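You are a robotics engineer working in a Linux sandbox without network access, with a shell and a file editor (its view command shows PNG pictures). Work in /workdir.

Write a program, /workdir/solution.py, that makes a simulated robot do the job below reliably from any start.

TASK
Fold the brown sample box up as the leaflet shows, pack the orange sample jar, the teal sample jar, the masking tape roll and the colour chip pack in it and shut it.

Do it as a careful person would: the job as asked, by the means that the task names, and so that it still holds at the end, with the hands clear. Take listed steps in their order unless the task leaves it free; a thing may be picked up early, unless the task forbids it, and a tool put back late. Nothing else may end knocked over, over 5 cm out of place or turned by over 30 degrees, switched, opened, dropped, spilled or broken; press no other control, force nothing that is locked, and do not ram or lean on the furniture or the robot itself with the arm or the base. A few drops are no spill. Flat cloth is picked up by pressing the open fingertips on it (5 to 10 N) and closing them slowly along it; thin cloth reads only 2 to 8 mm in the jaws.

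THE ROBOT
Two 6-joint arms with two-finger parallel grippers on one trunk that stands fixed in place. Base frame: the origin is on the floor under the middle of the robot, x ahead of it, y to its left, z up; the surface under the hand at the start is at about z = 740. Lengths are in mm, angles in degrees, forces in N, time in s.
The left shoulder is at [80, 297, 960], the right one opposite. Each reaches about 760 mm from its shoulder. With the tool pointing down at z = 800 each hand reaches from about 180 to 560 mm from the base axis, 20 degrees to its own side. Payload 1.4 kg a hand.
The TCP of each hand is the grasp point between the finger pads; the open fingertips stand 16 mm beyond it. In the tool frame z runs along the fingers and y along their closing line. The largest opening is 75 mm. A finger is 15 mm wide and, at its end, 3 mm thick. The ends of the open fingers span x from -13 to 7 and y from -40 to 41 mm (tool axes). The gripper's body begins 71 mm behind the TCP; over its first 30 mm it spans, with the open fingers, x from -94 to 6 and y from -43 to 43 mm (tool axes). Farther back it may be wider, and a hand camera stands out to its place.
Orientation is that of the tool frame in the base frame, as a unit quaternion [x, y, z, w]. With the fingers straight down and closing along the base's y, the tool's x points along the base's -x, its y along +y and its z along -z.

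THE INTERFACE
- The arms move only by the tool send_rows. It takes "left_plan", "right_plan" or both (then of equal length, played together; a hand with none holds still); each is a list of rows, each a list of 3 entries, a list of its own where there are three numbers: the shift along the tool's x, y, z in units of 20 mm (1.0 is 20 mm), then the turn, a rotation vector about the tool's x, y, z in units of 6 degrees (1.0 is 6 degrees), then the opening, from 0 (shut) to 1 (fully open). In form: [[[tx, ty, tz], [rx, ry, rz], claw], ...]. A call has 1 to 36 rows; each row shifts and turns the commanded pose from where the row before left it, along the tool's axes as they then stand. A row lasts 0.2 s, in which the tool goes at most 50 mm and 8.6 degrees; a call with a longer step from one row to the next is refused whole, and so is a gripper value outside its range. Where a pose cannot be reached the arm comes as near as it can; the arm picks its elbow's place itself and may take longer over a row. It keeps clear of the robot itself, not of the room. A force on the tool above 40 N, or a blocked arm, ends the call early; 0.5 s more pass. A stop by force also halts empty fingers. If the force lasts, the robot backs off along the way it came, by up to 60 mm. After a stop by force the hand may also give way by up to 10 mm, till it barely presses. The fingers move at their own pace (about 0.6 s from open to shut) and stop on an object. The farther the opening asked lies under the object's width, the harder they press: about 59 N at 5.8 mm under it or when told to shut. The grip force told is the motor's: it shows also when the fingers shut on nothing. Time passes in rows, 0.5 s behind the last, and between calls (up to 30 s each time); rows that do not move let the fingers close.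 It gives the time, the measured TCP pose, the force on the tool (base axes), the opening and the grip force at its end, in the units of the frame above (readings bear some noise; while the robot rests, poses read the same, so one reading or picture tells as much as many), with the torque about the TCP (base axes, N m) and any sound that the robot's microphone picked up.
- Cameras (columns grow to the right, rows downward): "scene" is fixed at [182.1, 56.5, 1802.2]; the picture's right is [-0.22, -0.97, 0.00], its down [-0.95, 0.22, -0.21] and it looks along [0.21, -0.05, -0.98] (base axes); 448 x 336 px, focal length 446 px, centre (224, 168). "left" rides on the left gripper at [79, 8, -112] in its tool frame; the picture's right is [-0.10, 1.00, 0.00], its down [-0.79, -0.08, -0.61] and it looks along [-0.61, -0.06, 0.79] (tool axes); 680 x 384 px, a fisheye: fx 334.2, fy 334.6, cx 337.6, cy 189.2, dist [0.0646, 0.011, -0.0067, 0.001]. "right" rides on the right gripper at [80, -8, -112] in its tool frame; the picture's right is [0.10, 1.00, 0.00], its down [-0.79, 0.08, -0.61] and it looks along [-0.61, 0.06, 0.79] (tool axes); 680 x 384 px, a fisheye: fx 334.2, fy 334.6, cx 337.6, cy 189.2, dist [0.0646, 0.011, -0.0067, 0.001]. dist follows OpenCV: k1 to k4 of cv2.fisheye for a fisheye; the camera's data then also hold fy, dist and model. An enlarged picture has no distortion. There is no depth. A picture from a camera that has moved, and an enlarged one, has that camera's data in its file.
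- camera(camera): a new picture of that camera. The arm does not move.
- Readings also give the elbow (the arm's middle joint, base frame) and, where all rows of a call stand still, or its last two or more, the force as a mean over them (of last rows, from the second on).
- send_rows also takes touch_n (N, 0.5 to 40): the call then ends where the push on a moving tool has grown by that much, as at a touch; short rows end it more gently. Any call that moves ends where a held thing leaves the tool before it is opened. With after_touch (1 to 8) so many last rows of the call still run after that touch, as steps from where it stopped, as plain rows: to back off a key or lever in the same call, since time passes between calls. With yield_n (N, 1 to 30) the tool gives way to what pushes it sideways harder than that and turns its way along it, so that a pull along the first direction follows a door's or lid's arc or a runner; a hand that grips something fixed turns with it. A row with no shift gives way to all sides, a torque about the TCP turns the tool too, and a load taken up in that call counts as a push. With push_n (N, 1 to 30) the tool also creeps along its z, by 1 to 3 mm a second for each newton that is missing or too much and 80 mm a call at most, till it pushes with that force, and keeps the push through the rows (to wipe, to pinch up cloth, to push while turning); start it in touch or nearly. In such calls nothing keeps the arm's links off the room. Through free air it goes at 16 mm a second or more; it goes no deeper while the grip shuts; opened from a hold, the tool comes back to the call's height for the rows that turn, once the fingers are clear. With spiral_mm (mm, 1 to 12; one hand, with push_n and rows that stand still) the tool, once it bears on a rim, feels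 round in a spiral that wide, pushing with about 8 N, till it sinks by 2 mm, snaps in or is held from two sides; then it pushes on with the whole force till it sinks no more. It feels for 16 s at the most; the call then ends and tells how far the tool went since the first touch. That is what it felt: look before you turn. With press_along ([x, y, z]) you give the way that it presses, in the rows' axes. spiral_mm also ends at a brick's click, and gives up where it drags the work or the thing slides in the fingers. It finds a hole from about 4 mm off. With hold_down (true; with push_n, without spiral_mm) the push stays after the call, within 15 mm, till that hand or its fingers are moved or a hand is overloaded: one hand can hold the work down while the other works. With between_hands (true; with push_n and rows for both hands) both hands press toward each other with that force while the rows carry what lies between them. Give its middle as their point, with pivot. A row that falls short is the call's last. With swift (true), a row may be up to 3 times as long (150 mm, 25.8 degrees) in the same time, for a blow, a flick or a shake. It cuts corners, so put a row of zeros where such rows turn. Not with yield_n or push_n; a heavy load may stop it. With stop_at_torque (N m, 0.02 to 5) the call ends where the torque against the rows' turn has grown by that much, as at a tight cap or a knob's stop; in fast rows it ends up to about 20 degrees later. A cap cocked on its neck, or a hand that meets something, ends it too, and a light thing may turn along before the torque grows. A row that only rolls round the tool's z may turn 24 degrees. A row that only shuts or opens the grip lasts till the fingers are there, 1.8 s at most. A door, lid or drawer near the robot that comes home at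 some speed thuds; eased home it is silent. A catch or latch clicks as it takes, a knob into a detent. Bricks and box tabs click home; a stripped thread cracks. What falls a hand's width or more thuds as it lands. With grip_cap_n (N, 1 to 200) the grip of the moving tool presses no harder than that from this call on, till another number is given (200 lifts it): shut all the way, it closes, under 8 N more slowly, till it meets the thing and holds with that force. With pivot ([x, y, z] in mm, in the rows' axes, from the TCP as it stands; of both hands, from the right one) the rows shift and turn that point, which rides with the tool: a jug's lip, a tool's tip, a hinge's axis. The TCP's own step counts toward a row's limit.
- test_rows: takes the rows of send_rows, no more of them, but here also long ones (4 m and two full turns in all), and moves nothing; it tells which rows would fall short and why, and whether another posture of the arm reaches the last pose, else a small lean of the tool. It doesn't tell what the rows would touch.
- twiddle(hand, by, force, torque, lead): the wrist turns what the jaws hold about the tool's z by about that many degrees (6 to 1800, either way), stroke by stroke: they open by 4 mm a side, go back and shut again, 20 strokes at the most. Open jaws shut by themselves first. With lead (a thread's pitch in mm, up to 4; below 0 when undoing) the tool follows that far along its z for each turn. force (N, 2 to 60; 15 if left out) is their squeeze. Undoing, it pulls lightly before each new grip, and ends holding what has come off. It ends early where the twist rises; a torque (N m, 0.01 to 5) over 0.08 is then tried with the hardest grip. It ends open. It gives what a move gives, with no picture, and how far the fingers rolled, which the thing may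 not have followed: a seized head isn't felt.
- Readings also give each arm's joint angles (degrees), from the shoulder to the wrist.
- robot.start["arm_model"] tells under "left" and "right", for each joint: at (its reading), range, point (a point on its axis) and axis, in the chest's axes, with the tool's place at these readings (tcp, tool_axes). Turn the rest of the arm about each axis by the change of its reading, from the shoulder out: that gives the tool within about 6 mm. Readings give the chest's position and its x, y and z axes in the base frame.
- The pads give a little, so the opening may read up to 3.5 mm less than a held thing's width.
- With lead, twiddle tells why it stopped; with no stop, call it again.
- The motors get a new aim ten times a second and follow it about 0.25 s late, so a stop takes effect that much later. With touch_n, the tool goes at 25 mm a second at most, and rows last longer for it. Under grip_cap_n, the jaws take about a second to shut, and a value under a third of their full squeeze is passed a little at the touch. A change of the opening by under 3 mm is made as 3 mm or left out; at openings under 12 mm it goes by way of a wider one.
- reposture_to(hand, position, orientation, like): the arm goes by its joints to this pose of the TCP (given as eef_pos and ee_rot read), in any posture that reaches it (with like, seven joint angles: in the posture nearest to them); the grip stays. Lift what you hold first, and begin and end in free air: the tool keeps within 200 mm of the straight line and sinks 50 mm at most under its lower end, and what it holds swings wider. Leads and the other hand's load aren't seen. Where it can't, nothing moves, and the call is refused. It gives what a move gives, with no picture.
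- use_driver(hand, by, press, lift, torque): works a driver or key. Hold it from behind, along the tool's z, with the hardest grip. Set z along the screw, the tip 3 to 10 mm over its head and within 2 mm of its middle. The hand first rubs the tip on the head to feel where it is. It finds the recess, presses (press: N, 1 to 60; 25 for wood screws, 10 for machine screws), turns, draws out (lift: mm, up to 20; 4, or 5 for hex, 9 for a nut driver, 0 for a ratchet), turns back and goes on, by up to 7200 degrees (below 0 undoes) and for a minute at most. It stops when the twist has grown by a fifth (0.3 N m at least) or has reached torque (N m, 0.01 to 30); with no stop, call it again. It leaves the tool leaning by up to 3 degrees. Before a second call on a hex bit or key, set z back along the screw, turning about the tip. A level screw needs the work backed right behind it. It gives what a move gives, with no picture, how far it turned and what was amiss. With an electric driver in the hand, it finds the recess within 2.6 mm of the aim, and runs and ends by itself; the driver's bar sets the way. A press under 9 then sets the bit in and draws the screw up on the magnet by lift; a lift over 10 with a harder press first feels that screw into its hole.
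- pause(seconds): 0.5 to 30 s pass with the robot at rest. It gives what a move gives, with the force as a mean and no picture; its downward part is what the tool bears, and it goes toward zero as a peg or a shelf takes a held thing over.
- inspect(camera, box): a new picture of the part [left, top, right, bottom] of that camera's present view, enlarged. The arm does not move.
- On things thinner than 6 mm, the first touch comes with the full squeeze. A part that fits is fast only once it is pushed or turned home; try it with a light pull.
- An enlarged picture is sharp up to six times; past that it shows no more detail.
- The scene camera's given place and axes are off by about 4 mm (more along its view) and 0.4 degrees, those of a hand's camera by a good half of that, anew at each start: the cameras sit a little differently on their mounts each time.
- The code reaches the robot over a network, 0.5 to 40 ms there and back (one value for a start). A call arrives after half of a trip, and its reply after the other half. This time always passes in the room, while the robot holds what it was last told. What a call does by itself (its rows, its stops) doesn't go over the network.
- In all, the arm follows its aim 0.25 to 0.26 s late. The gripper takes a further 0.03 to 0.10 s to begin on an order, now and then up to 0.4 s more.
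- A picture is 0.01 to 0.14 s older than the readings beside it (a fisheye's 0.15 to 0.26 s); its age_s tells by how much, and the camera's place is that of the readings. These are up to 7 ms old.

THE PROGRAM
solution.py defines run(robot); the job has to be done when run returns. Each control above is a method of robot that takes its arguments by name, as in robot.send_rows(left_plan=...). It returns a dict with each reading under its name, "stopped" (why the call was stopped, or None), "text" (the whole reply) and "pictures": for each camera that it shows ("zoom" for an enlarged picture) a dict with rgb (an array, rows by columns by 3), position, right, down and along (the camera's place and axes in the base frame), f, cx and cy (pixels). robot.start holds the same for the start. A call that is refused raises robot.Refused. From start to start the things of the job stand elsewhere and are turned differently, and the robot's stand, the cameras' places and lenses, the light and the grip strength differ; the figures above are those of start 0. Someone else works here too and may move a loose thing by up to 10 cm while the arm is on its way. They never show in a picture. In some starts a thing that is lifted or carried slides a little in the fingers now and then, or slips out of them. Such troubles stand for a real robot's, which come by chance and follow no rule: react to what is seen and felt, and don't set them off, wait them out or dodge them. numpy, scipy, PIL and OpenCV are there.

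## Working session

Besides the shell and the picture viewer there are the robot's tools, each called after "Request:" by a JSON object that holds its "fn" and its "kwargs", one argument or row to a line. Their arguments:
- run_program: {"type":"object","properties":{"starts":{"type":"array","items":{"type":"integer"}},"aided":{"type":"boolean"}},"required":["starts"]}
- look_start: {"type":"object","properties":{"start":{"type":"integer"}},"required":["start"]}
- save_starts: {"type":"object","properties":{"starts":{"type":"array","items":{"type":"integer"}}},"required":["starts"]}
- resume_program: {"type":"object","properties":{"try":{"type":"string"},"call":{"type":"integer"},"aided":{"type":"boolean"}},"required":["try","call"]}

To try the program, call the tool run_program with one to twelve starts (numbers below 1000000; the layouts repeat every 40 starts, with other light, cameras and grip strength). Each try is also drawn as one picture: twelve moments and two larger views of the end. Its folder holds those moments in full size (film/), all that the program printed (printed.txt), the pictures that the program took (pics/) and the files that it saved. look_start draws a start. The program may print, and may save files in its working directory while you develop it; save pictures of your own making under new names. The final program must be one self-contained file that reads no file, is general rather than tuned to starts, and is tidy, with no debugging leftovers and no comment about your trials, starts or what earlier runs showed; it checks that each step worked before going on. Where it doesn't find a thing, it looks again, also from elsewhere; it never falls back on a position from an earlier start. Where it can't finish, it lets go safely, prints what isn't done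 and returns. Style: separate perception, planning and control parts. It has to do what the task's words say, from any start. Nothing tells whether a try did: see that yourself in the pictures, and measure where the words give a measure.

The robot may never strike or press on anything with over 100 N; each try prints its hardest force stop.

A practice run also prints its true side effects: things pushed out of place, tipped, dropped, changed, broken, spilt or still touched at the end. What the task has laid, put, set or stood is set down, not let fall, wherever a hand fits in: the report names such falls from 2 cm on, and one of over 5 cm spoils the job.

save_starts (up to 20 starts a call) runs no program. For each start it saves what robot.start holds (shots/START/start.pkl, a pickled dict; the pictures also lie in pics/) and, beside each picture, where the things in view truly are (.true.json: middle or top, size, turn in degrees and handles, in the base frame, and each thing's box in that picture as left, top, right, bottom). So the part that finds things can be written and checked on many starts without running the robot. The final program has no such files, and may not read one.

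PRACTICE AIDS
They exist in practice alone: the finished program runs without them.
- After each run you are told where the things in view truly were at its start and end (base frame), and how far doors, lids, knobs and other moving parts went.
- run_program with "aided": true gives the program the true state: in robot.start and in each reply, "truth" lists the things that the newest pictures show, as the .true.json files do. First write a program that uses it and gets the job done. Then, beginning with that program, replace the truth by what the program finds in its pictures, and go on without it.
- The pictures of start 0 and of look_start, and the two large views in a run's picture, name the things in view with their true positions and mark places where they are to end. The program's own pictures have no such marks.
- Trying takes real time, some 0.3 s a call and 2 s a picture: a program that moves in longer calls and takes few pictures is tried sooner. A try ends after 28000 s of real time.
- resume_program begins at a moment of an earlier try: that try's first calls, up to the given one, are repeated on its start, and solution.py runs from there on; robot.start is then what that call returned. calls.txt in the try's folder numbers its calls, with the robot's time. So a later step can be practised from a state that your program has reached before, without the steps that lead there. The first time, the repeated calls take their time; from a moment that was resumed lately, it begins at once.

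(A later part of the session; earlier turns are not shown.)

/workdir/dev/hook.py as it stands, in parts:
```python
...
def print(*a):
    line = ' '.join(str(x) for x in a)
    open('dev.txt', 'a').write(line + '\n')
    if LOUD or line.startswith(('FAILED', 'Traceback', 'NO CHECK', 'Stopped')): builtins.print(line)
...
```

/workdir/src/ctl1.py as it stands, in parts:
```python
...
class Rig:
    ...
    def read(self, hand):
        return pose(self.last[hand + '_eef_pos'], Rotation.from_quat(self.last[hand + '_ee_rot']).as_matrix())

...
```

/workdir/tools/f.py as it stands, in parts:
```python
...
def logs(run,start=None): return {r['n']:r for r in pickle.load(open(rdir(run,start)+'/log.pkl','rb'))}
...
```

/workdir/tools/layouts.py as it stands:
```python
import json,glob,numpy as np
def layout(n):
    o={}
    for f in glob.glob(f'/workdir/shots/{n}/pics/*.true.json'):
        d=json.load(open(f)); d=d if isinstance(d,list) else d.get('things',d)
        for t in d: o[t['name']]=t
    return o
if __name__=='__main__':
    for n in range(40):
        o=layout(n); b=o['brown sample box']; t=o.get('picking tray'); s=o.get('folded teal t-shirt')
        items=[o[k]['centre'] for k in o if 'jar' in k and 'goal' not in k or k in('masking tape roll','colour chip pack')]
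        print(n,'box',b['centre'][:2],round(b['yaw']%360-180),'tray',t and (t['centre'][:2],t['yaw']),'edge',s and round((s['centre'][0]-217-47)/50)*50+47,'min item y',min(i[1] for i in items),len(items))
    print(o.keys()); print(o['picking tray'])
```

```bash
cd /workdir && cat m.sh && ./m.sh final && wc -l solution.py && python3 -c "import ast;ast.parse(open('solution.py').read())" && grep -n -i "truth\|open(\|pickle\|dev" solution.py | head -20; ls runs | tail -15
```

```text
#!/bin/bash
# m.sh [final] | m.sh 'python statements appended after the hook' [files]
cd /workdir
if [ "$1" = final ]; then cat fin/*.py > solution.py; else s="$1"; shift; (cat fin/*.py dev/hook.py "$@"; echo "$s") > solution.py; fi
python3 -m py_compile solution.py
2328 solution.py
682:        deviation = np.sqrt(np.diag(self.covariance))
683:        return self.share() > 0.55 and deviation[:2].max() < 1.5 and deviation[5] < 0.7
105_start307
105_start311
105_start319
106_start2020
106_start304
106_start320
106_start322
106_start326
106_start334
106_start336
106_start338
106_start340
106_start345
106_start352
106_start355
```

```bash
cd /workdir && ls runs/106_start326 && grep -n -i "stop" runs/106_start326/dev.txt | head -40; grep -n -i "force" runs/106_start326/calls.txt | head -20
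```

```text
calls.txt
ck_1051.0_507.pkl
ck_1238.0_590.pkl
ck_1239.0_591.pkl
ck_1306.1_629.pkl
ck_1307.1_630.pkl
ck_1444.7_692.pkl
ck_1692.6_819.pkl
ck_1813.3_873.pkl
ck_191.0_86.pkl
ck_262.9_121.pkl
ck_415.9_189.pkl
ck_416.9_190.pkl
ck_450.8_209.pkl
ck_703.5_328.pkl
ck_912.0_433.pkl
dev.txt
film
film.png
fits.pkl
log.pkl
pics
printed.txt
solution.py
table.pkl
25:   !! 201 stopped in row 13 (right hand): the held thing left the tool
55:   !! 390 stopped in row 10 (left hand): the held thing left the tool
59:   !! 418 stopped in row 3 (left hand): the held thing left the tool
67:   !! 477 stopped in row 2 (right hand): the force on the tool passed its limit at 65 N (the readings are from after the stop)
68:466-480 crease far wing (26, 7) room 31 cost 0 al 0.98/93 [-2.2 -5.6 -0.5  0.1] STOPPED
138:820-829 backstop room 19 cost 0 al 0.92/187 [-6.8 -0.3 -1.6 -0.5] 
```

```bash
cd /workdir && sed -n 55,80p runs/106_start326/dev.txt; sed -n 470,484p runs/106_start326/calls.txt | cut -c1-400; grep -n "def crease" -A70 fin/f_job.py | head -150
```

```text
   !! 390 stopped in row 10 (left hand): the held thing left the tool
382-401 roll_over room 5 cost 0 al 0.89/119 [-0.8 -1.   0.9 -0.8] 
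404-415 lock room 14 cost 0 al 0.92/137 [12.5 -5.4  0.4 -0.7] 
   !! 418 heard: click, click
   !! 418 stopped in row 3 (left hand): the held thing left the tool
432  see 0.97  [ 430. -173.   -1.] err [11.  4.  0.] 
== CK 433 t 912 next fold_wings real 938
433-445 carry [ 460. -140.  -20.] room 38 cost 1 al 0.97/179 [-3.  -2.7 -0.4 -0.1] 
448  see 0.97  [ 455. -148.  -20.] err [6. 0. 1.] near 92/89 far 88/90
448-460 crease far wing (24, 6.5) room 31 cost 0 al 0.97/96 [ 1.7  0.2 -0.9  0. ] 
463  see 0.93  [ 458. -143.  -21.] err [10.  3.  0.] fw 6/6
466  see+ 0.98  [ 459. -142.  -21.] err [11.  4.  0.] fw 5/6
   !! 477 stopped in row 2 (right hand): the force on the tool passed its limit at 65 N (the readings are from after the stop)
466-480 crease far wing (26, 7) room 31 cost 0 al 0.98/93 [-2.2 -5.6 -0.5  0.1] STOPPED
484  see 0.93  [ 457. -141.  -21.] err [10.  4.  1.] fw 29/29
487  see+ 0.98  [ 458. -141.  -22.] err [11.  4.  0.] fw 28/29
487-503 stand far wing 149 room 13 cost 0 al 0.98/101 [-2.8 -4.7 -1.1  0.2] 
506  see 0.98  [ 454. -143.  -21.] err [ 5. -0.  1.] fw 88/89
== CK 507 t 1051 next fold_wings real 1069
507-518 carry [ 470. -130.  -20.] room 33 cost 0 al 0.97/148 [ 3.2  5.4 -0.3 -0.4] 
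521  see 0.93  [ 474. -130.  -20.] err [10.  2. -0.] near 88/89 far 91/90
521-533 crease near wing (24, 6.5) room 13 cost 0 al 0.94/107 [-1.6 -3.  -1.4  0.1] 
536  see 0.97  [ 475. -127.  -19.] err [11.  4.  1.] nw 22/22
536-553 stand near wing 149 room 14 cost 7 al 0.96/111 [-1.4 -4.9 -1.2 -0.4] 
556  see 0.96  [ 464. -131.  -20.] err [11.  4.  1.] nw 69/71
556-571 overfold near wing 149 room 11 cost 2 al 0.97/113 [-2.  -5.1 -1.7 -0.3] 
470 979.4 s send_rows
471 981.0 s send_rows
472 982.5 s send_rows
473 983.3 s send_rows
474 984.7 s send_rows
475 988.0 s send_rows
476 992.5 s pause
477 993.3 s send_rows
478 994.3 s send_rows
479 995.2 s send_rows
480 996.8 s send_rows
481 997.7 s reposture_to
482 1001.5 s send_rows
483 1002.9 s pause
484 1003.0 s camera
```

```bash
cd /workdir && cp -r fin fin_107 && cp solution.py solution_107.py && cat tools/f.py | head -80
```

```text
import pickle,sys,glob,json,time
for _f in sorted(glob.glob('/workdir/fin/*.py')): exec(open(_f).read())
np.set_printoptions(precision=1,suppress=True,linewidth=200)
_s=open('/workdir/tools/v.py').read(); exec(_s[_s.index('def load'):])
_s=open('/workdir/tools/layouts.py').read(); exec(_s[:_s.index('if __name__')])
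_h=open('/workdir/dev/hook.py').read(); exec(_h[_h.index('def freeze'):_h.index('def checkpoint')])
def rdir(run,start): return glob.glob(f'/workdir/runs/{run}_*{start}')[0] if start is not None else glob.glob(f'/workdir/runs/{run}_*')[0]
def logs(run,start=None): return {r['n']:r for r in pickle.load(open(rdir(run,start)+'/log.pkl','rb'))}
def fits(run,start=None):
    out=[]; view=None
    def stream():
        h=open(rdir(run,start)+'/fits.pkl','rb')
        while True:
            try: yield from pickle.load(h)
            except EOFError: return
    for f in stream():
        view=thaw(f['view'],None,{}) or view
        if not hasattr(view,'cast'): view.cast=np.subtract(view.brown or BROWN,BROWN)
        out.append(dict(f,view=view,args=thaw(f['args'],None,{}),fit=thaw(f['fit'],None,{})))
    return out
def ckjob(run,start=None,i=-1):
    f=sorted(glob.glob(rdir(run,start)+'/ck_*.pkl'),key=lambda f:float(f.split('ck_')[1].split('_')[0]))[i]
    return thaw(pickle.load(open(f,'rb'))[0],None,{})
def trace(run,start,a,b,name,hand='right',along=0):
    L=logs(run,start); box=[f for f in fits(run,start) if f['n']<=a][-1]['fit'].box; box=box.changed(box_pose(*box.place))
    cut=Section(box,name,along,1)
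    for n in range(a+1,b+1):
        r=L[n]; x=r['arms'][hand]; o=''
        if x['force'] is None: continue
        for T in (x['at'],x['goal']):
            inner=np.sign(T[:3,1]@cut.n); t=apply(T,[0,inner*x['width']/2,16])-cut.spot(0)
            o+=' a%6.1f z%6.1f k%5.1f roll%6.1f yaw%5.1f |'%(t@cut.n,t[2],t@cut.k,bearing(-T[2,2],-T[:3,2]@cut.n),np.degrees(np.arcsin(T[:3,1]@cut.k)))
        F=np.array(x['force']); g=re.search(hand+r'_finger_force: ([\d.]+)',r['text'])[1]
        print(n,r['control'][:5],o,'w%5.1f g%5s'%(x['width'],g),'F n%4.0f k%4.0f z%4.0f'%(F@cut.n,F@cut.k,F[2]),'STOP'*('stopped in' in r['text']))
```

```bash
cd /workdir && python3 - <<'E'
exec(open('tools/f.py').read())
L=logs(106,326)
for n in list(range(455,461))+list(range(472,482)):
    r=L[n]; x=r['arms']['right']
    print(n,r['control'],x['at'][:3,3],x['goal'][:3,3],x['width'],x['force'],{k:v for k,v in r.get('args',{}).items() if 'plan' not in k} if isinstance(r.get('args'),dict) else r.keys())
print(L[477]['text'])
E
grep -n "crease" fin/*.py
```

```text
455 send_rows [ 474.5 -407.8  756.5] [ 475.5 -409.3  756.9] 59.8 [-0.4, 0.6, 16.8] dict_keys(['n', 'control', 't', 'text', 'arms'])
456 send_rows [ 472.6 -406.6  756. ] [ 476.7 -409.8  757.3] 59.9 [0.3, 0.1, 21.1] dict_keys(['n', 'control', 't', 'text', 'arms'])
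457 send_rows [ 472.  -406.3  755.5] [ 476.7 -409.8  757.3] 43.4 [1.7, -0.8, 20.4] dict_keys(['n', 'control', 't', 'text', 'arms'])
458 send_rows [ 449.7 -400.2  757.7] [ 462.6 -404.5  768.4] 32.9 [-4.7, 2.4, 31.0] dict_keys(['n', 'control', 't', 'text', 'arms'])
459 pause [ 449.7 -400.4  757.8] [ 462.6 -404.5  768.4] 32.9 [-5.0, 1.4, 31.3] dict_keys(['n', 'control', 't', 'text', 'arms'])
460 send_rows [ 488.2 -412.3  809. ] [ 483.5 -412.3  808.4] 74.9 [-5.8, 1.8, 0.8] dict_keys(['n', 'control', 't', 'text', 'arms'])
472 send_rows [ 470.7 -405.   756.5] [ 471.5 -407.3  757.2] 59.6 [-2.6, 1.0, 16.6] dict_keys(['n', 'control', 't', 'text', 'arms'])
473 send_rows [ 468.9 -404.3  755.9] [ 472.6 -407.7  757.7] 59.8 [-2.9, 1.7, 21.9] dict_keys(['n', 'control', 't', 'text', 'arms'])
474 send_rows [ 468.9 -403.8  755.4] [ 472.6 -407.7  757.7] 43.0 [3.8, -0.6, 22.3] dict_keys(['n', 'control', 't', 'text', 'arms'])
475 send_rows [ 447.1 -396.4  762.4] [ 458.6 -402.4  768.6] 36.6 [-5.1, 3.3, 36.9] dict_keys(['n', 'control', 't', 'text', 'arms'])
476 pause [ 447.1 -396.5  762.4] [ 458.6 -402.4  768.6] 36.6 [-5.8, 2.4, 36.4] dict_keys(['n', 'control', 't', 'text', 'arms'])
477 send_rows [ 457.4 -398.6  774.1] [ 479.7 -410.4  808.7] 44.0 [0.8, -0.2, 1.1] dict_keys(['n', 'control', 't', 'text', 'arms'])
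478 send_rows [ 463.7 -401.1  783.1] [ 457.4 -398.6  774.1] 74.6 [-2.3, 0.5, 5.7] dict_keys(['n', 'control', 't', 'text', 'arms'])
479 send_rows [ 461.4 -399.6  779.3] [ 457.4 -398.6  774.1] 63.5 [-0.3, 0.0, 4.3] dict_keys(['n', 'control', 't', 'text', 'arms'])
480 send_rows [ 427.5 -388.8  825.6] [ 430.7 -389.1  832.3] 63.7 [3.7, -1.0, -2.0] dict_keys(['n', 'control', 't', 'text', 'arms'])
481 reposture_to [ 423.9 -389.1  822.8] [ 430.7 -389.1  832.3] 63.7 [-0.4, -0.3, -0.8] dict_keys(['n', 'control', 't', 'text', 'arms'])
t: 993.3
left_eef_pos: [279.5, 441.9, 1001.8]
left_ee_rot: [-0.043, 0.986, -0.002, 0.162]
left_ft_force: [-0.1, 0.2, -0.5]
left_torque: [0.01, -0.03, 0.01]
left_width: 75.0
left_finger_force: 0.0
left_joint angles: [-34.7, -8.4, 0.0, 106.8, 65.7, 80.0, -28.2]
left_elbow: [45.0, 288.9, 1221.0]
right_eef_pos: [451.5, -399.7, 767.6]
right_ee_rot: [-0.54, 0.759, -0.303, 0.201]
right_ft_force: [0.8, -0.2, 1.1]
right_torque: [-0.04, -0.08, 0.01]
right_width: 44.0
right_finger_force: 0.0
right_joint angles: [-3.4, 33.2, 0.0, 140.0, -34.4, 101.8, -78.7]
right_elbow: [224.1, -310.0, 1181.0]
right joints allow a turn about the tool's z of: [200.0, -30.0]
chest position: [0.0, 0.1, 960.1]
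chest axes: [[1.0, -0.0001, -0.0001], [0.0001, 1.0, 0.0001], [0.0001, -0.0001, 1.0]]
stops so far: 1, the hardest at 65 N
stopped in row 2 (right hand): the force on the tool passed its limit at 65 N (the readings are from after the stop); the commanded pose is now the measured one
fin/b_model.py:15:    """name -> (parent, point on the crease, crease axis, outline)."""
fin/b_model.py:61:    """Where a crease springs back to after it was held at an angle."""
fin/b_model.py:70:    """Where the blank lies and how far each crease is folded. The inner wall's angle includes that of the narrow top.
fin/b_model.py:72:    `swings` lists other angles that creases may have sprung to unseen; the hands keep clear of those too.
fin/b_model.py:96:    def crease(self, name, along=0.0):
fin/b_model.py:102:        """Where a pose that rides on a panel goes when creases turn to new angles."""
fin/c_vision.py:185:    """What is known of the box's pose and creases before a picture, as an information matrix."""
fin/c_vision.py:237:        """The best angles of some creases by this picture and earlier ones, each with the pose that it gave the box."""
fin/c_vision.py:250:        """Finds the box, first near where it is expected; `ranges` gives creases that may be anywhere between two angles.
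fin/c_vision.py:310:        """Share of the marks that were found: of all, or of those that a crease carries."""
fin/e_planning.py:44:    `touches` are the panels that it is meant to meet, `outcome` the angles at which it should leave creases.
fin/e_planning.py:219:    """Finger poses in a cut across a level crease: a runs inward from it, roll leans the hand inward."""
fin/e_planning.py:222:        self.c, self.k = box.crease(name, along)
fin/e_planning.py:254:    """One fingertip sits in the crease, the other takes the panel's edge, and the hand rolls inward."""
fin/e_planning.py:272:def plan_crease(box, name, forces=PINCHES[0]):
fin/e_planning.py:343:    """Clamps an ear from above and twists it round its crease, then sets its side upright again."""
fin/e_planning.py:346:    c, k = box.crease(name)
fin/e_planning.py:377:    """The left hand's lower finger slips under the tongue and swings it up about the front crease, in to a least radius."""
fin/e_planning.py:455:    hinge = box.crease('back')[0]
fin/e_planning.py:472:    """The shut right hand pushes the lid from behind, ever nearer to its crease, till the back wall stands against the ears."""
fin/e_planning.py:501:    """The open right hand astride the lid's crease: its upper tip on the lid, its lower one behind the back wall."""
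fin/e_planning.py:599:        return [plan_crease(box, 'far'), plan_stand(box.changed(far=18), 'far', 148)]
fin/e_planning.py:600:    return [plan_overfold(up.changed(near=78), 'near', 148), plan_crease(up, 'inner'), *forecast_ears(up)]
fin/e_planning.py:614:    tasks = [plan_crease(up, 'flap'), plan_stand(up.changed(flap=18), 'flap', 100)]
fin/e_planning.py:618:        tasks += [plan_crease(box, 'near wing'), plan_overfold(up.changed(**{'near wing': 78}), 'near wing', 149)]
fin/f_job.py:101:        """Measures the box's place and its loose creases; after a picture that is unclear or surprises, also from elsewhere.
fin/f_job.py:241:        self.make_room(forecast_walls, lambda box: [plan_crease(box, 'near')])
fin/f_job.py:259:                self.work(forecast, plan_crease, name, next(pinches))
fin/f_job.py:273:        """A back ear has to rest well in: if it juts out over the back wall's crease, it blocks that wall."""
```

```bash
cd /workdir && sed -n 215,310p fin/e_planning.py
```

```text
# ---------------------------------------------------------------- planning: folds

class Section:
    """Finger poses in a cut across a level crease: a runs inward from it, roll leans the hand inward."""

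    def __init__(self, box, name, along, camera, pitch=0):
        self.c, self.k = box.crease(name, along)
        self.n = np.cross(self.k, Z)
        _, point, axis, outline = PANELS[name]
        self.length = ((np.array(outline) - point) @ np.cross(Z, axis)[:2]).max()
        self.R = rot(self.n, pitch) @ axes(-Z, camera * self.k)
        self.inner = np.sign(self.R[:, 1] @ self.n)

    def spot(self, a, z=0.0):
        return self.c + a * self.n + (CARD / 2 + z) * Z

    def hand(self, tip, roll, width):
        """The pose with the inner fingertip at a point; for the outer one, give a negative width."""
        return tip_pose(tip, rot(self.k, roll) @ self.R, self.inner * width / 2)

    def stand(self, a, roll, width, z=0.0):
        return self.hand(self.spot(a, z), roll, width)

    def on_panel(self, angle, radius, off=0.0):
        return self.c + rot(self.k, angle) @ (off * Z - radius * self.n)

    def edge(self, angle):
        return self.length * cos(angle), self.length * sin(angle)


def sections(box, name):
    """The cuts at which the right hand may take a panel, each with its cost."""
    along = -238 if 'wing' in name else 0 if name in ('near', 'far') else -15
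    for camera, pitch in itertools.product((1, -1), (0, 10, -10)):
        yield Section(box, name, along, camera, pitch), abs(pitch) / 2


def pinch(cut, angle, roll, press, push, moment):
    """One fingertip sits in the crease, the other takes the panel's edge, and the hand rolls inward."""
    lean, flat = -2.8, angle < 8
    reach, height = cut.edge(angle)
    wide, width = min(OPEN, reach + 15), cut.edge(angle - lean)[0] - 4.5
    at = cut.spot(-10 if angle < 4 else 3)
    jaws = lambda r: width - 3.2 * flat * (int(r > 5) + int(r > 22))
    return width, [
        Move(Step(cut.stand(9, lean, wide, height + 22), wide)),
        Move(cut.stand(9, lean, wide, 3), stride=12, settle=1.5),
        Move(Step(cut.stand(9, lean, wide), None, -19 * Z, at, dwell=1), lead=0, gauged=True),
        Move(Step(cut.stand(-1, lean, width + 2), None, -19 * Z + 0.6 * push * cut.n, at), lead=0, jaws=width, jerky=True),
        Move(*(Step(cut.stand(-2.5, r, width + 2), jaws(r), -press * Z + push * cut.n, cut.spot(-2.5), cut.k * moment * min(1, r / 23))
               for r in np.linspace(0, roll, 7)[1:]), turn=4, lead=0.7)]


PINCHES = ((24, 6.5), (26, 7), (21, 7), (24, 4))


def plan_crease(box, name, forces=PINCHES[0]):
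    """Gives a flat panel its first bend, with given forces downward and inward."""
    for (cut, cost), roll in itertools.product(sections(box, name), (41, 35)):
        width, moves = pinch(cut, box.angles[name], roll, *forces, 350)
        moves[-1].wait = 4
        moves.append(Move(Step(cut.stand(-2.5, 0.7 * roll, width + 16), width + 16, -5 * Z, cut.spot(-2.5), dwell=2),
                          cut.stand(5.5, 0.5 * roll, width + 24, 12), Step(cut.stand(7, 0, OPEN, 50), OPEN), turn=4))
        yield Plan('right', box, moves, branch(name) + lineage(name)[1:2], cost + (41 - roll), {name: rest_angle(roll + 2)})


def sprung_back(box, name, held):
    """The angles after a panel was held over; far over, a side's ears are bent back by the blank."""
    return {name: rest_angle(held) - 2, **{ear: min(box.angles[ear], 135 - held) for ear in branch(name) if ear in EARS}}


def plan_stand(box, name, held):
    """Closes a pinch on a bent panel into a clamp, and holds it over toward an angle."""
    angle, moment = box.angles[name], 300
    for (cut, cost), last in itertools.product(sections(box, name), {held - 90, min(held - 90, 42), min(held - 90, 28)}):
        roll = min(25, last)
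        width, moves = pinch(cut, angle, roll, 16, 3, moment)
        depth = cut.edge(angle + 2.5)[1]
        steps = [Step(cut.stand(-2.5, roll, width + 2), width, -4 * Z, cut.spot(-2.5), cut.k * moment)]
        for w in (35, 22, 12, 3):
            turned = roll + bearing(w, depth) + np.degrees(np.arcsin(CARD / np.hypot(w, depth)))
            radius = cut.length - np.sqrt(w * w + depth * depth - CARD ** 2)
            steps.append(Step(cut.hand(cut.on_panel(turned, radius, CARD / 2), roll, w), 0, -3 * Z, cut.c, cut.k * moment))
        steps[-1].dwell = 3
        clamp = lambda r, out=0: cut.hand(cut.on_panel(90 + r, radius + out), r, 0)
        rest = max(rest_angle(90 + last) - 90, -8)
        moves += [Move(*steps, stride=30),
                  Move(*(Step(clamp(r), 0, -4 * Z, cut.c, cut.k * moment) for r in np.linspace(roll, last, 4)[1:]), wait=10),
                  Move(*(Step(clamp(r), 0, -2 * Z, cut.c) for r in np.linspace(last, rest, 5)[1:]), jaws=50),
                  Move(clamp(rest, 45))]
        short = held - 90 - last
        yield Plan('right', box, moves, branch(name) + lineage(name)[1:2], cost + 4 * (short > 0) + short / 10, sprung_back(box, name, 90 + last))


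def plan_overfold(box, name, held):
```

```bash
cd /workdir && cat fin/d_control.py
```

```text
# ---------------------------------------------------------------- control

STIFFNESS = np.array([80, 80, 80, 20, 10, 10.0])
FRICTION = np.array([0.18, 1.1, 0.6, 0.55, 0.6, 0.6])
STRAIGHT = 17.0
EMPTY = 12.0


class Stopped(Failure):
    """An arm met something that it should not have."""


class Dropped(Failure):
    """A thing slipped out of the fingers."""


def give(hand, q, wrench):
    """By how many degrees the joints yield when the tool exerts a wrench."""
    return np.degrees(joint_torques(hand, q, wrench) / STIFFNESS)


class Step:
    """A true tool pose, a jaw opening and the wrench that the tool is to exert there."""

    def __init__(self, T, jaws=None, force=(0, 0, 0), at=None, moment=(0, 0, 0), dwell=0):
        lever = np.zeros(3) if at is None else at - T[:3, 3]
        self.T, self.jaws, self.contact, self.dwell = T, jaws, at, dwell
        self.wrench = np.r_[force, np.cross(lever, force) + moment]


class Move:
    """Steps made in one go. Then, in this order, the arm may settle, work its jaws and wait.

    A gauged move compares the force felt with the one meant, and makes up for the arm's give till it stops pressing.
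    A jerky move is one in which pressing fingertips slide; if that trips the force limit, it is made once more.
    """

    def __init__(self, *steps, stride=25, turn=5, lead=1.0, settle=0, jaws=None, grip=200, wait=0, gauged=False, jerky=False):
        self.steps = [step if isinstance(step, Step) else Step(step) for step in steps]
        self.stride, self.turn, self.lead, self.gauged, self.jerky = stride, turn, lead, gauged, jerky
        self.settle, self.jaws, self.grip, self.wait = settle, jaws, grip, wait


class Arm:
    """Turns true tool poses into rows for one soft arm: its aim leads the goal by the joints' give and friction."""

    def __init__(self, hand, start):
        self.hand = hand
        self.update(start)
        self.calibration = Calibration(hand, inv(self.read) @ View(start['pictures'][hand]).T)
        self.view = self.calibration.correct(start['pictures'][hand], OPEN)
        self.jaws, self.adrift, self.load = min(self.width, OPEN), False, None
        self.resync()

    def update(self, reply):
        get = lambda key: reply[f'{self.hand}_{key}']
        self.read = pose(get('eef_pos'), Rotation.from_quat(get('ee_rot')).as_matrix())
        self.width, self.grip = get('width'), get('finger_force')
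        self.force, self.posture = np.array(get('ft_force')), list(get('joint angles'))

    def resync(self):
        self.aim, self.goal, self.trim, self.gain = self.read, Step(self.at), np.zeros(6), 1.0

    @property
    def at(self):
        return chain(self.hand, joints(self.hand, self.read) + self.calibration.offset)

    @property
    def standoff(self):
        """By how many degrees the joints stand off their aim."""
        return joints(self.hand, self.aim) - joints(self.hand, self.read)

    @property
    def blocked(self):
        return np.linalg.norm(self.force + self.goal.wrench[:3]) > 15

    @property
    def lag(self):
        """How far above its goal the point is with which the tool presses down."""
        return apply(self.at @ inv(self.goal.T), self.goal.contact)[2] - self.goal.contact[2]

    def room(self, T):
        return room(self.hand, T, self.calibration.offset)

    def command(self, q, wrench):
        q = q - self.calibration.offset + self.trim + give(self.hand, q, self.gain * wrench)
        q[1:4] += max(STRAIGHT - q[2], 0) * np.array([-0.5, 1, -0.5])
        return chain(self.hand, np.clip(q, *LIMITS.T))

    def aims(self, move):
        aims, last = [], joints(self.hand, self.goal.T)
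        for step in move.steps:
            self.jaws = self.jaws if step.jaws is None else float(np.clip(step.jaws, 0, OPEN))
            far, angle = gap(self.goal.T, step.T)
            push = np.linalg.norm(step.wrench[:3] - self.goal.wrench[:3])
            count = int(np.ceil(max(far / move.stride, angle / move.turn, push / 5, 0.1)))
            shares = np.arange(1, count + 1) / count
            if move.settle and step is move.steps[-1] and far > 12:
                shares = np.r_[shares * (far - 9), far - 6, far - 3, far] / far
            for s in shares:
                q = joints(self.hand, blend(self.goal.T, step.T, s))
                self.trim = np.clip(self.trim + 3 * (q - last), -move.lead * FRICTION, move.lead * FRICTION)
                aims.append((self.command(q, (1 - s) * self.goal.wrench + s * step.wrench), self.jaws))
                last = q
            aims += aims[-1:] * step.dwell
            self.goal, self.gain = step, self.gain if step.wrench.any() else 1.0
        return aims

    def correction(self):
        """Aims that overcome the friction which keeps the joints short of the goal, and any sag beyond that."""
        q = joints(self.hand, self.goal.T)
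        error = q - joints(self.hand, self.at)
        unloaded = self.standoff - give(self.hand, q, self.gain * self.goal.wrench)
        sag = unloaded - np.clip(unloaded, -1.15 * FRICTION, 1.15 * FRICTION)
        held, way = self.standoff - sag, np.sign(error)
        self.trim = sag + np.where(abs(error) > 0.08, way * np.maximum(0.85 * FRICTION, way * held), 0.5 * held)
        return [(self.command(q, self.goal.wrench), self.jaws)] * 2

    def rows(self, aims):
        """Up to a call's worth of rows, each with its aim and the number of aims reached by then."""
        rows, last = [], self.aim
        for index, (T, jaws) in enumerate(aims):
            far, angle = gap(last, T)
            count, first = int(np.ceil(max(far / 48, angle / 8.3, 0.1))), last
            for s in np.arange(1, count + 1) / count:
                aim = blend(first, T, s)
                D, last = inv(last) @ aim, aim
                row = [(D[:3, 3] / 20).tolist(), (rotvec(D[:3, :3]) / 6).tolist(), jaws / OPEN]
                rows.append((row, aim, index + int(s == 1)))
        return rows[:36]


class Rig:
    """Both arms, the cameras and the microphone."""

    def __init__(self, robot):
        self.robot, self.clicks = robot, 0
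        self.arms = {hand: Arm(hand, robot.start) for hand in SIDE}
        self.scene = View(robot.start['pictures']['scene'])

    def call(self, control, **arguments):
        try:
            reply = getattr(self.robot, control)(**arguments)
        except self.robot.Refused as refusal:
            for arm in self.arms.values():
                arm.goal = Step(arm.at)
            raise Stopped(f'{control} was refused: {refusal}')
        if 'left_eef_pos' in reply:
            for arm in self.arms.values():
                arm.update(reply)
        self.clicks += sum(line.count('click') for line in reply['text'].split('\n') if line.startswith('heard'))
        return reply

    def send(self, arm, aims, **options):
        """Plays aims. A stop takes both arms' aims back to where they are; a change in the grip is no reason to end."""
        other = next(other for other in self.arms.values() if other is not arm)
        while aims:
            rows, targets, done = zip(*arm.rows(aims))
            reply = self.call('send_rows', **{arm.hand + '_plan': list(rows)}, **options)
            stopped = reply['stopped'] or ('would meet' in reply['text'] and 'it would have met the robot') or ''
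            arm.adrift |= bool(stopped) or 'out of reach' in reply['text']
            eased_grip = 'held thing left' in stopped
            if arm.load and eased_grip:
                self.call('pause', seconds=2)
            dropped = arm.load and (arm.width < EMPTY or arm.grip < 2)
            if dropped or stopped and not eased_grip:
                arm.resync()
            else:
                arm.aim = arm.read if stopped else targets[-1]
            if reply['stopped']:
                self.restore(other, keep=eased_grip or f'({other.hand} hand)' not in reply['text'])
            if dropped:
                thing, arm.load = arm.load, None
                thing.fell = True
                raise Dropped(f'the {thing.name} slipped out of the fingers')
            if stopped and not eased_grip:
                raise Stopped(f'the {arm.hand} arm was stopped: {stopped}')
            row = re.search(r'stopped in row (\d+)', reply['text'])
            aims = aims[min(done[int(row[1]) - 1 if row else -1], len(aims) - 1) if stopped else done[-1]:]

    def restore(self, arm, keep):
        """After the other arm's stop, an arm that was holding the box presses again."""
        pressing, arm.aim, arm.adrift = arm.aim, arm.read, True
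        if keep and arm.goal.wrench.any():
            self.send(arm, [(blend(arm.read, pressing, 0.5), arm.jaws), (pressing, arm.jaws)])
        else:
            arm.resync()

    def settle(self, arm, within):
        """Brings an arm near to its goal, or eases it off what blocks it."""
        for _ in range(3):
            if gap(arm.at, arm.goal.T)[0] > within and not arm.blocked:
                self.send(arm, arm.correction())
        if arm.blocked:
            self.send(arm, [(blend(arm.aim, arm.read, 0.5), arm.jaws)])

    def make(self, arm, move):
        self.send(arm, arm.aims(move))
        if move.settle:
            self.settle(arm, move.settle)
        if move.gauged:
            meant = arm.goal.wrench[:3]
            arm.gain = np.clip(arm.gain * (meant @ meant) / max(-arm.force @ meant, 1), 0.9, 1.5)
        if move.jaws is not None:
            arm.jaws, arm.load = float(move.jaws), None
            self.send(arm, [(arm.aim, arm.jaws)], grip_cap_n=move.grip)
        if move.wait:
            self.call('pause', seconds=move.wait)

    def perform(self, hand, *moves):
        for move in moves:
            try:
                self.make(self.arms[hand], move)
            except Stopped:
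                if not move.jerky:
                    raise
                self.make(self.arms[hand], move)

    def anchor(self, hand):
        """In free air: gives the arm a known aim again after it fell short of one, or if it stands far off it."""
        arm = self.arms[hand]
        if arm.adrift or np.any(abs(arm.standoff) > FRICTION + 2):
            T = arm.read
            self.call('reposture_to', hand=hand, position=T[:3, 3].tolist(), like=arm.posture,
                      orientation=Rotation.from_matrix(T[:3, :3]).as_quat().tolist())
            arm.resync()
            arm.aim, arm.adrift = T, False

    def look(self, camera):
        """A view taken once the arms have come to rest, without what they hide."""
        self.call('pause', seconds=0.9)
        picture, own = self.call('camera', camera=camera)['pictures'][camera], self.arms.get(camera)
        view = own.calibration.correct(picture, own.width) if own else View(picture, self.scene.cast)
        for arm in self.arms.values():
            if arm.load:
                view.hide(apply(arm.at, [[0, 0, 8]]), 0.65 * arm.load.length)
            if arm is not own:
                elbow, wrist = linkage(arm.hand, joints(arm.hand, arm.at))[1][2:4]
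                view.hide(hand_points(arm.at, arm.width), 11)
                view.hide(np.linspace(elbow, wrist, 10), 40)
        return view
```

Request:
{"fn": "run_program", "kwargs": {
  "starts": [361,363,365,367,370,372,377,380,384,388,393,398],
  "aided": false
}}

```text
start 361: the program ran to its end; ended at 1659 s after 816 calls; force stops 1, the hardest at 40 N; side effects: none; picture: runs/107_start361/film.png
truly, at the start (base frame, mm): brown sample box middle [389.0, -294.0, 741.0], turned -161.0 degrees; orange sample jar middle [331.0, 59.0, 759.0], turned -73.0 degrees; brown sample box inside top [390.0, -296.0, 743.0], turned -161.0 degrees; teal sample jar middle [353.0, -14.0, 759.0], turned -73.0 degrees; masking tape roll middle [417.0, 83.0, 753.0], turned -163.0 degrees; colour chip pack middle [440.0, 11.0, 753.0], turned -73.0 degrees; brown sample box right side middle [277.0, -332.0, 741.0], turned to -0.0 degrees (shut 90.0, open 0.0); brown sample box right front ear middle [241.0, -226.0, 741.0], turned to -0.0 degrees (shut 90.0, open 0.0); folded teal t-shirt middle [414.0, 278.0, 792.0], turned -90.0 degrees; brown sample box front wall middle [353.0, -187.0, 741.0], turned to -0.0 degrees (shut 90.0, open 0.0); folded teal t-shirt middle [427.0, 277.0, 771.0], turned -89.0 degrees; brown sample box wall top middle [343.0, -159.0, 741.0], turned to 0.0 degrees (shut 90.0, open 0.0); brown sample box inner wall middle [334.0, -131.0, 741.0], turned to 0.0 degrees (shut 90.0, open 0.0); folded teal t-shirt middle [418.0, 280.0, 750.0], turned -91.0 degrees; brown sample box right back ear middle [314.0, -439.0, 741.0], turned to 0.0 degrees (shut 90.0, open 0.0); brown sample box back wall middle [426.0, -402.0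, 741.0], turned to -0.0 degrees (shut 90.0, open 0.0)
truly, at the end (base frame, mm): brown sample box middle [450.0, -213.0, 741.0], turned 173.0 degrees; orange sample jar middle [454.0, -261.0, 758.0], turned -18.0 degrees; brown sample box inside top [450.0, -215.0, 743.0], turned 173.0 degrees; masking tape roll middle [489.0, -194.0, 752.0], turned -133.0 degrees; colour chip pack middle [419.0, -187.0, 752.0], turned 24.0 degrees; folded teal t-shirt middle [414.0, 278.0, 792.0], turned -90.0 degrees; folded teal t-shirt middle [427.0, 277.0, 771.0], turned -89.0 degrees; folded teal t-shirt middle [418.0, 280.0, 750.0], turned -91.0 degrees; brown sample box right back ear middle [378.0, -288.0, 768.0], turned to 89.5 degrees (shut 90.0, open 0.0); brown sample box back wall middle [439.0, -300.0, 768.0], turned to 87.7 degrees (shut 90.0, open 0.0); sanding block middle [357.0, -775.0, 758.0], turned -90.0 degrees; mini roller sleeve middle [267.0, -821.0, 770.0], turned 180.0 degrees; brown sample box left back ear middle [501.0, -304.0, 768.0], turned to 89.5 degrees (shut 90.0, open 0.0); brown sample box right lid wing middle [363.0, -207.0, 770.0], turned to 90.5 degrees (shut 90.0, open 0.0); brown sample box right side middle [359.0, -202.0, 768.0], turned to 89.7 degrees (shut 90.0, open 0.0); brown sample box lid middle [449.0, -220.0, 791.0], turned to 94.6 degrees (shut 90.0, open 0.0)
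truly, parts that move: brown sample box right side turns from 90 (shut) to 0 (open) degrees: -0 at the start, -0 to 148.2 on the way, 89.7 at the end; brown sample box right front ear turns from 90 (shut) to 0 (open) degrees: -0 at the start, -33.8 to 144.9 on the way, 89.6 at the end; brown sample box front wall turns from 90 (shut) to 0 (open) degrees: -0 at the start, -0.3 to 90.5 on the way, 89.5 at the end; brown sample box wall top turns from 90 (shut) to 0 (open) degrees: 0 at the start, -0.7 to 96.8 on the way, 92.9 at the end; brown sample box inner wall turns from 90 (shut) to 0 (open) degrees: 0 at the start, 0 to 106.1 on the way, 86.3 at the end; brown sample box right back ear turns from 90 (shut) to 0 (open) degrees: 0 at the start, -33.7 to 147.7 on the way, 89.5 at the end; brown sample box back wall turns from 90 (shut) to 0 (open) degrees: -0 at the start, -1.7 to 90.5 on the way, 87.7 at the end; brown sample box left side turns from 90 (shut) to 0 (open) degrees: 0 at the start, 0 to 148.7 on the way, 89.7 at the end

start 363: the program ran to its end; ended at 1818 s after 900 calls; force stops 0; side effects: none; picture: runs/107_start363/film.png
truly, at the start (base frame, mm): brown sample box middle [326.0, -279.0, 741.0], turned 177.0 degrees; orange sample jar middle [289.0, 150.0, 759.0], turned -92.0 degrees; brown sample box inside top [326.0, -281.0, 743.0], turned 177.0 degrees; teal sample jar middle [286.0, 74.0, 759.0], turned -92.0 degrees; masking tape roll middle [379.0, 144.0, 753.0], turned 178.0 degrees; colour chip pack middle [376.0, 68.0, 753.0], turned -92.0 degrees; folded teal t-shirt middle [364.0, 328.0, 792.0], turned -90.0 degrees; folded teal t-shirt middle [377.0, 327.0, 771.0], turned -89.0 degrees; brown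 sample box front wall middle [331.0, -166.0, 741.0], turned to -0.0 degrees (shut 90.0, open 0.0); brown sample box wall top middle [332.0, -136.0, 741.0], turned to -0.0 degrees (shut 90.0, open 0.0); brown sample box inner wall middle [334.0, -107.0, 741.0], turned to -0.0 degrees (shut 90.0, open 0.0); brown sample box right front ear middle [213.0, -161.0, 741.0], turned to -0.0 degrees (shut 90.0, open 0.0); folded teal t-shirt middle [368.0, 330.0, 750.0], turned -91.0 degrees; brown sample box right side middle [208.0, -274.0, 741.0], turned to 0.0 degrees (shut 90.0, open 0.0); brown sample box left front ear middle [449.0, -172.0, 741.0], turned to -0.0 degrees (shut 90.0, open 0.0); brown sample box left side middle [444.0, -285.0, 741.0], turned to 0.0 degrees (shut 90.0, open 0.0)
truly, at the end (base frame, mm): brown sample box middle [418.0, -170.0, 741.0], turned 173.0 degrees; orange sample jar middle [421.0, -213.0, 758.0], turned 120.0 degrees; brown sample box inside top [417.0, -172.0, 743.0], turned 173.0 degrees; teal sample jar middle [363.0, -208.0, 758.0], turned -78.0 degrees; masking tape roll middle [459.0, -148.0, 752.0], turned 150.0 degrees; colour chip pack middle [383.0, -144.0, 752.0], turned -156.0 degrees; folded teal t-shirt middle [364.0, 328.0, 792.0], turned -90.0 degrees; folded teal t-shirt middle [377.0, 327.0, 771.0], turned -89.0 degrees; folded teal t-shirt middle [368.0, 330.0, 750.0], turned -91.0 degrees; sanding block middle [307.0, -725.0, 758.0], turned -90.0 degrees; mini roller sleeve middle [217.0, -771.0, 770.0], turned 180.0 degrees; brown sample box right back ear middle [346.0, -245.0, 768.0], turned to 90.1 degrees (shut 90.0, open 0.0); brown sample box back wall middle [407.0, -257.0, 768.0], turned to 88.1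 degrees (shut 90.0, open 0.0); stencil brush middle [217.0, -829.0, 781.0], turned 180.0 degrees; picking tray middle [335.0, 110.0, 747.0], turned -92.0 degrees; brown sample box right lid wing middle [330.0, -164.0, 771.0], turned to 88.1 degrees (shut 90.0, open 0.0)
truly, parts that move: brown sample box front wall turns from 90 (shut) to 0 (open) degrees: -0 at the start, -0.3 to 90.6 on the way, 89.5 at the end; brown sample box wall top turns from 90 (shut) to 0 (open) degrees: -0 at the start, -0.5 to 89.8 on the way, 86.3 at the end; brown sample box inner wall turns from 90 (shut) to 0 (open) degrees: -0 at the start, -0 to 121.1 on the way, 93 at the end; brown sample box right front ear turns from 90 (shut) to 0 (open) degrees: -0 at the start, -31.4 to 146.2 on the way, 89.6 at the end; brown sample box right side turns from 90 (shut) to 0 (open) degrees: 0 at the start, 0 to 149.1 on the way, 89.6 at the end; brown sample box left front ear turns from 90 (shut) to 0 (open) degrees: -0 at the start, -23.5 to 144.3 on the way, 89.6 at the end; brown sample box left side turns from 90 (shut) to 0 (open) degrees: 0 at the start, 0 to 146.2 on the way, 89.6 at the end; brown sample box right back ear turns from 90 (shut) to 0 (open) degrees: 0 at the start, -31.8 to 147.4 on the way, 90.1 at the end

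start 365: the program ran to its end; ended at 1837 s after 891 calls; force stops 1, the hardest at 40 N; side effects: none; picture: runs/107_start365/film.png
truly, at the start (base frame, mm): brown sample box middle [521.0, -169.0, 741.0], turned 167.0 degrees; orange sample jar middle [527.0, 232.0, 759.0], turned -85.0 degrees; brown sample box inside top [521.0, -171.0, 743.0], turned 167.0 degrees; teal sample jar middle [533.0, 156.0, 759.0], turned -85.0 degrees; masking tape roll middle [616.0, 237.0, 753.0], turned -175.0 degrees; colour chip pack middle [623.0, 162.0, 753.0], turned -85.0 degrees; brown sample box right side middle [406.0, -142.0, 741.0], turned to 0.0 degrees (shut 90.0, open 0.0); brown sample box right back ear middle [380.0, -252.0, 741.0], turned to 0.0 degrees (shut 90.0, open 0.0); brown sample box right front ear middle [432.0, -33.0, 741.0], turned to -0.0 degrees (shut 90.0, open 0.0); brown sample box right lid wing middle [365.0, -363.0, 741.0], turned to 0.0 degrees (shut 90.0, open 0.0); brown sample box back wall middle [495.0, -279.0, 741.0], turned to -0.0 degrees (shut 90.0, open 0.0); brown sample box front wall middle [547.0, -59.0, 741.0], turned to -0.0 degrees (shut 90.0, open 0.0); brown sample box wall top middle [554.0, -30.0, 741.0], turned to -0.0 degrees (shut 90.0, open 0.0); folded teal t-shirt middle [564.0, 428.0, 792.0], turned -90.0 degrees; brown sample box inner wall middle [561.0, -1.0, 741.0], turned to -0.0 degrees (shut 90.0, open 0.0); brown sample box lid middle [470.0, -385.0, 741.0], turned to 0.0 degrees (shut 90.0, open 0.0)
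truly, at the end (base frame, mm): brown sample box middle [447.0, -33.0, 741.0], turned -173.0 degrees; orange sample jar middle [466.0, -78.0, 758.0], turned -180.0 degrees; brown sample box inside top [447.0, -35.0, 743.0], turned -173.0 degrees; teal sample jar middle [406.0, -84.0, 758.0], turned -78.0 degrees; masking tape roll middle [490.0, 7.0, 752.0], turned -128.0 degrees; colour chip pack middle [408.0, -15.0, 752.0], turned -178.0 degrees; mini roller sleeve middle [417.0, -671.0, 770.0], turned 180.0 degrees; stencil brush middle [417.0, -729.0, 781.0], turned 180.0 degrees; folded teal t-shirt middle [564.0, 428.0, 792.0], turned -90.0 degrees; sanding block middle [507.0, -625.0, 758.0], turned -90.0 degrees; folded teal t-shirt middle [577.0, 427.0, 771.0], turned -89.0 degrees; folded teal t-shirt middle [568.0, 430.0, 750.0], turned -91.0 degrees; pink tape roll middle [417.0, -796.0, 749.0], turned 180.0 degrees
truly, parts that move: brown sample box right side turns from 90 (shut) to 0 (open) degrees: 0 at the start, 0 to 146.7 on the way, 89.7 at the end; brown sample box right back ear turns from 90 (shut) to 0 (open) degrees: 0 at the start, -24.7 to 144 on the way, 89.5 at the end; brown sample box right front ear turns from 90 (shut) to 0 (open) degrees: -0 at the start, -24.4 to 147.1 on the way, 89.6 at the end; brown sample box right lid wing turns from 90 (shut) to 0 (open) degrees: 0 at the start, 0 to 152.3 on the way, 90.6 at the end; brown sample box back wall turns from 90 (shut) to 0 (open) degrees: -0 at the start, -0.7 to 90.5 on the way, 87.7 at the end; brown sample box front wall turns from 90 (shut) to 0 (open) degrees: -0 at the start, -0.1 to 90.5 on the way, 89.5 at the end; brown sample box wall top turns from 90 (shut) to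 0 (open) degrees: -0 at the start, -0.3 to 90.1 on the way, 86.9 at the end; brown sample box inner wall turns from 90 (shut) to 0 (open) degrees: -0 at the start, -0 to 121.6 on the way, 92.6 at the end

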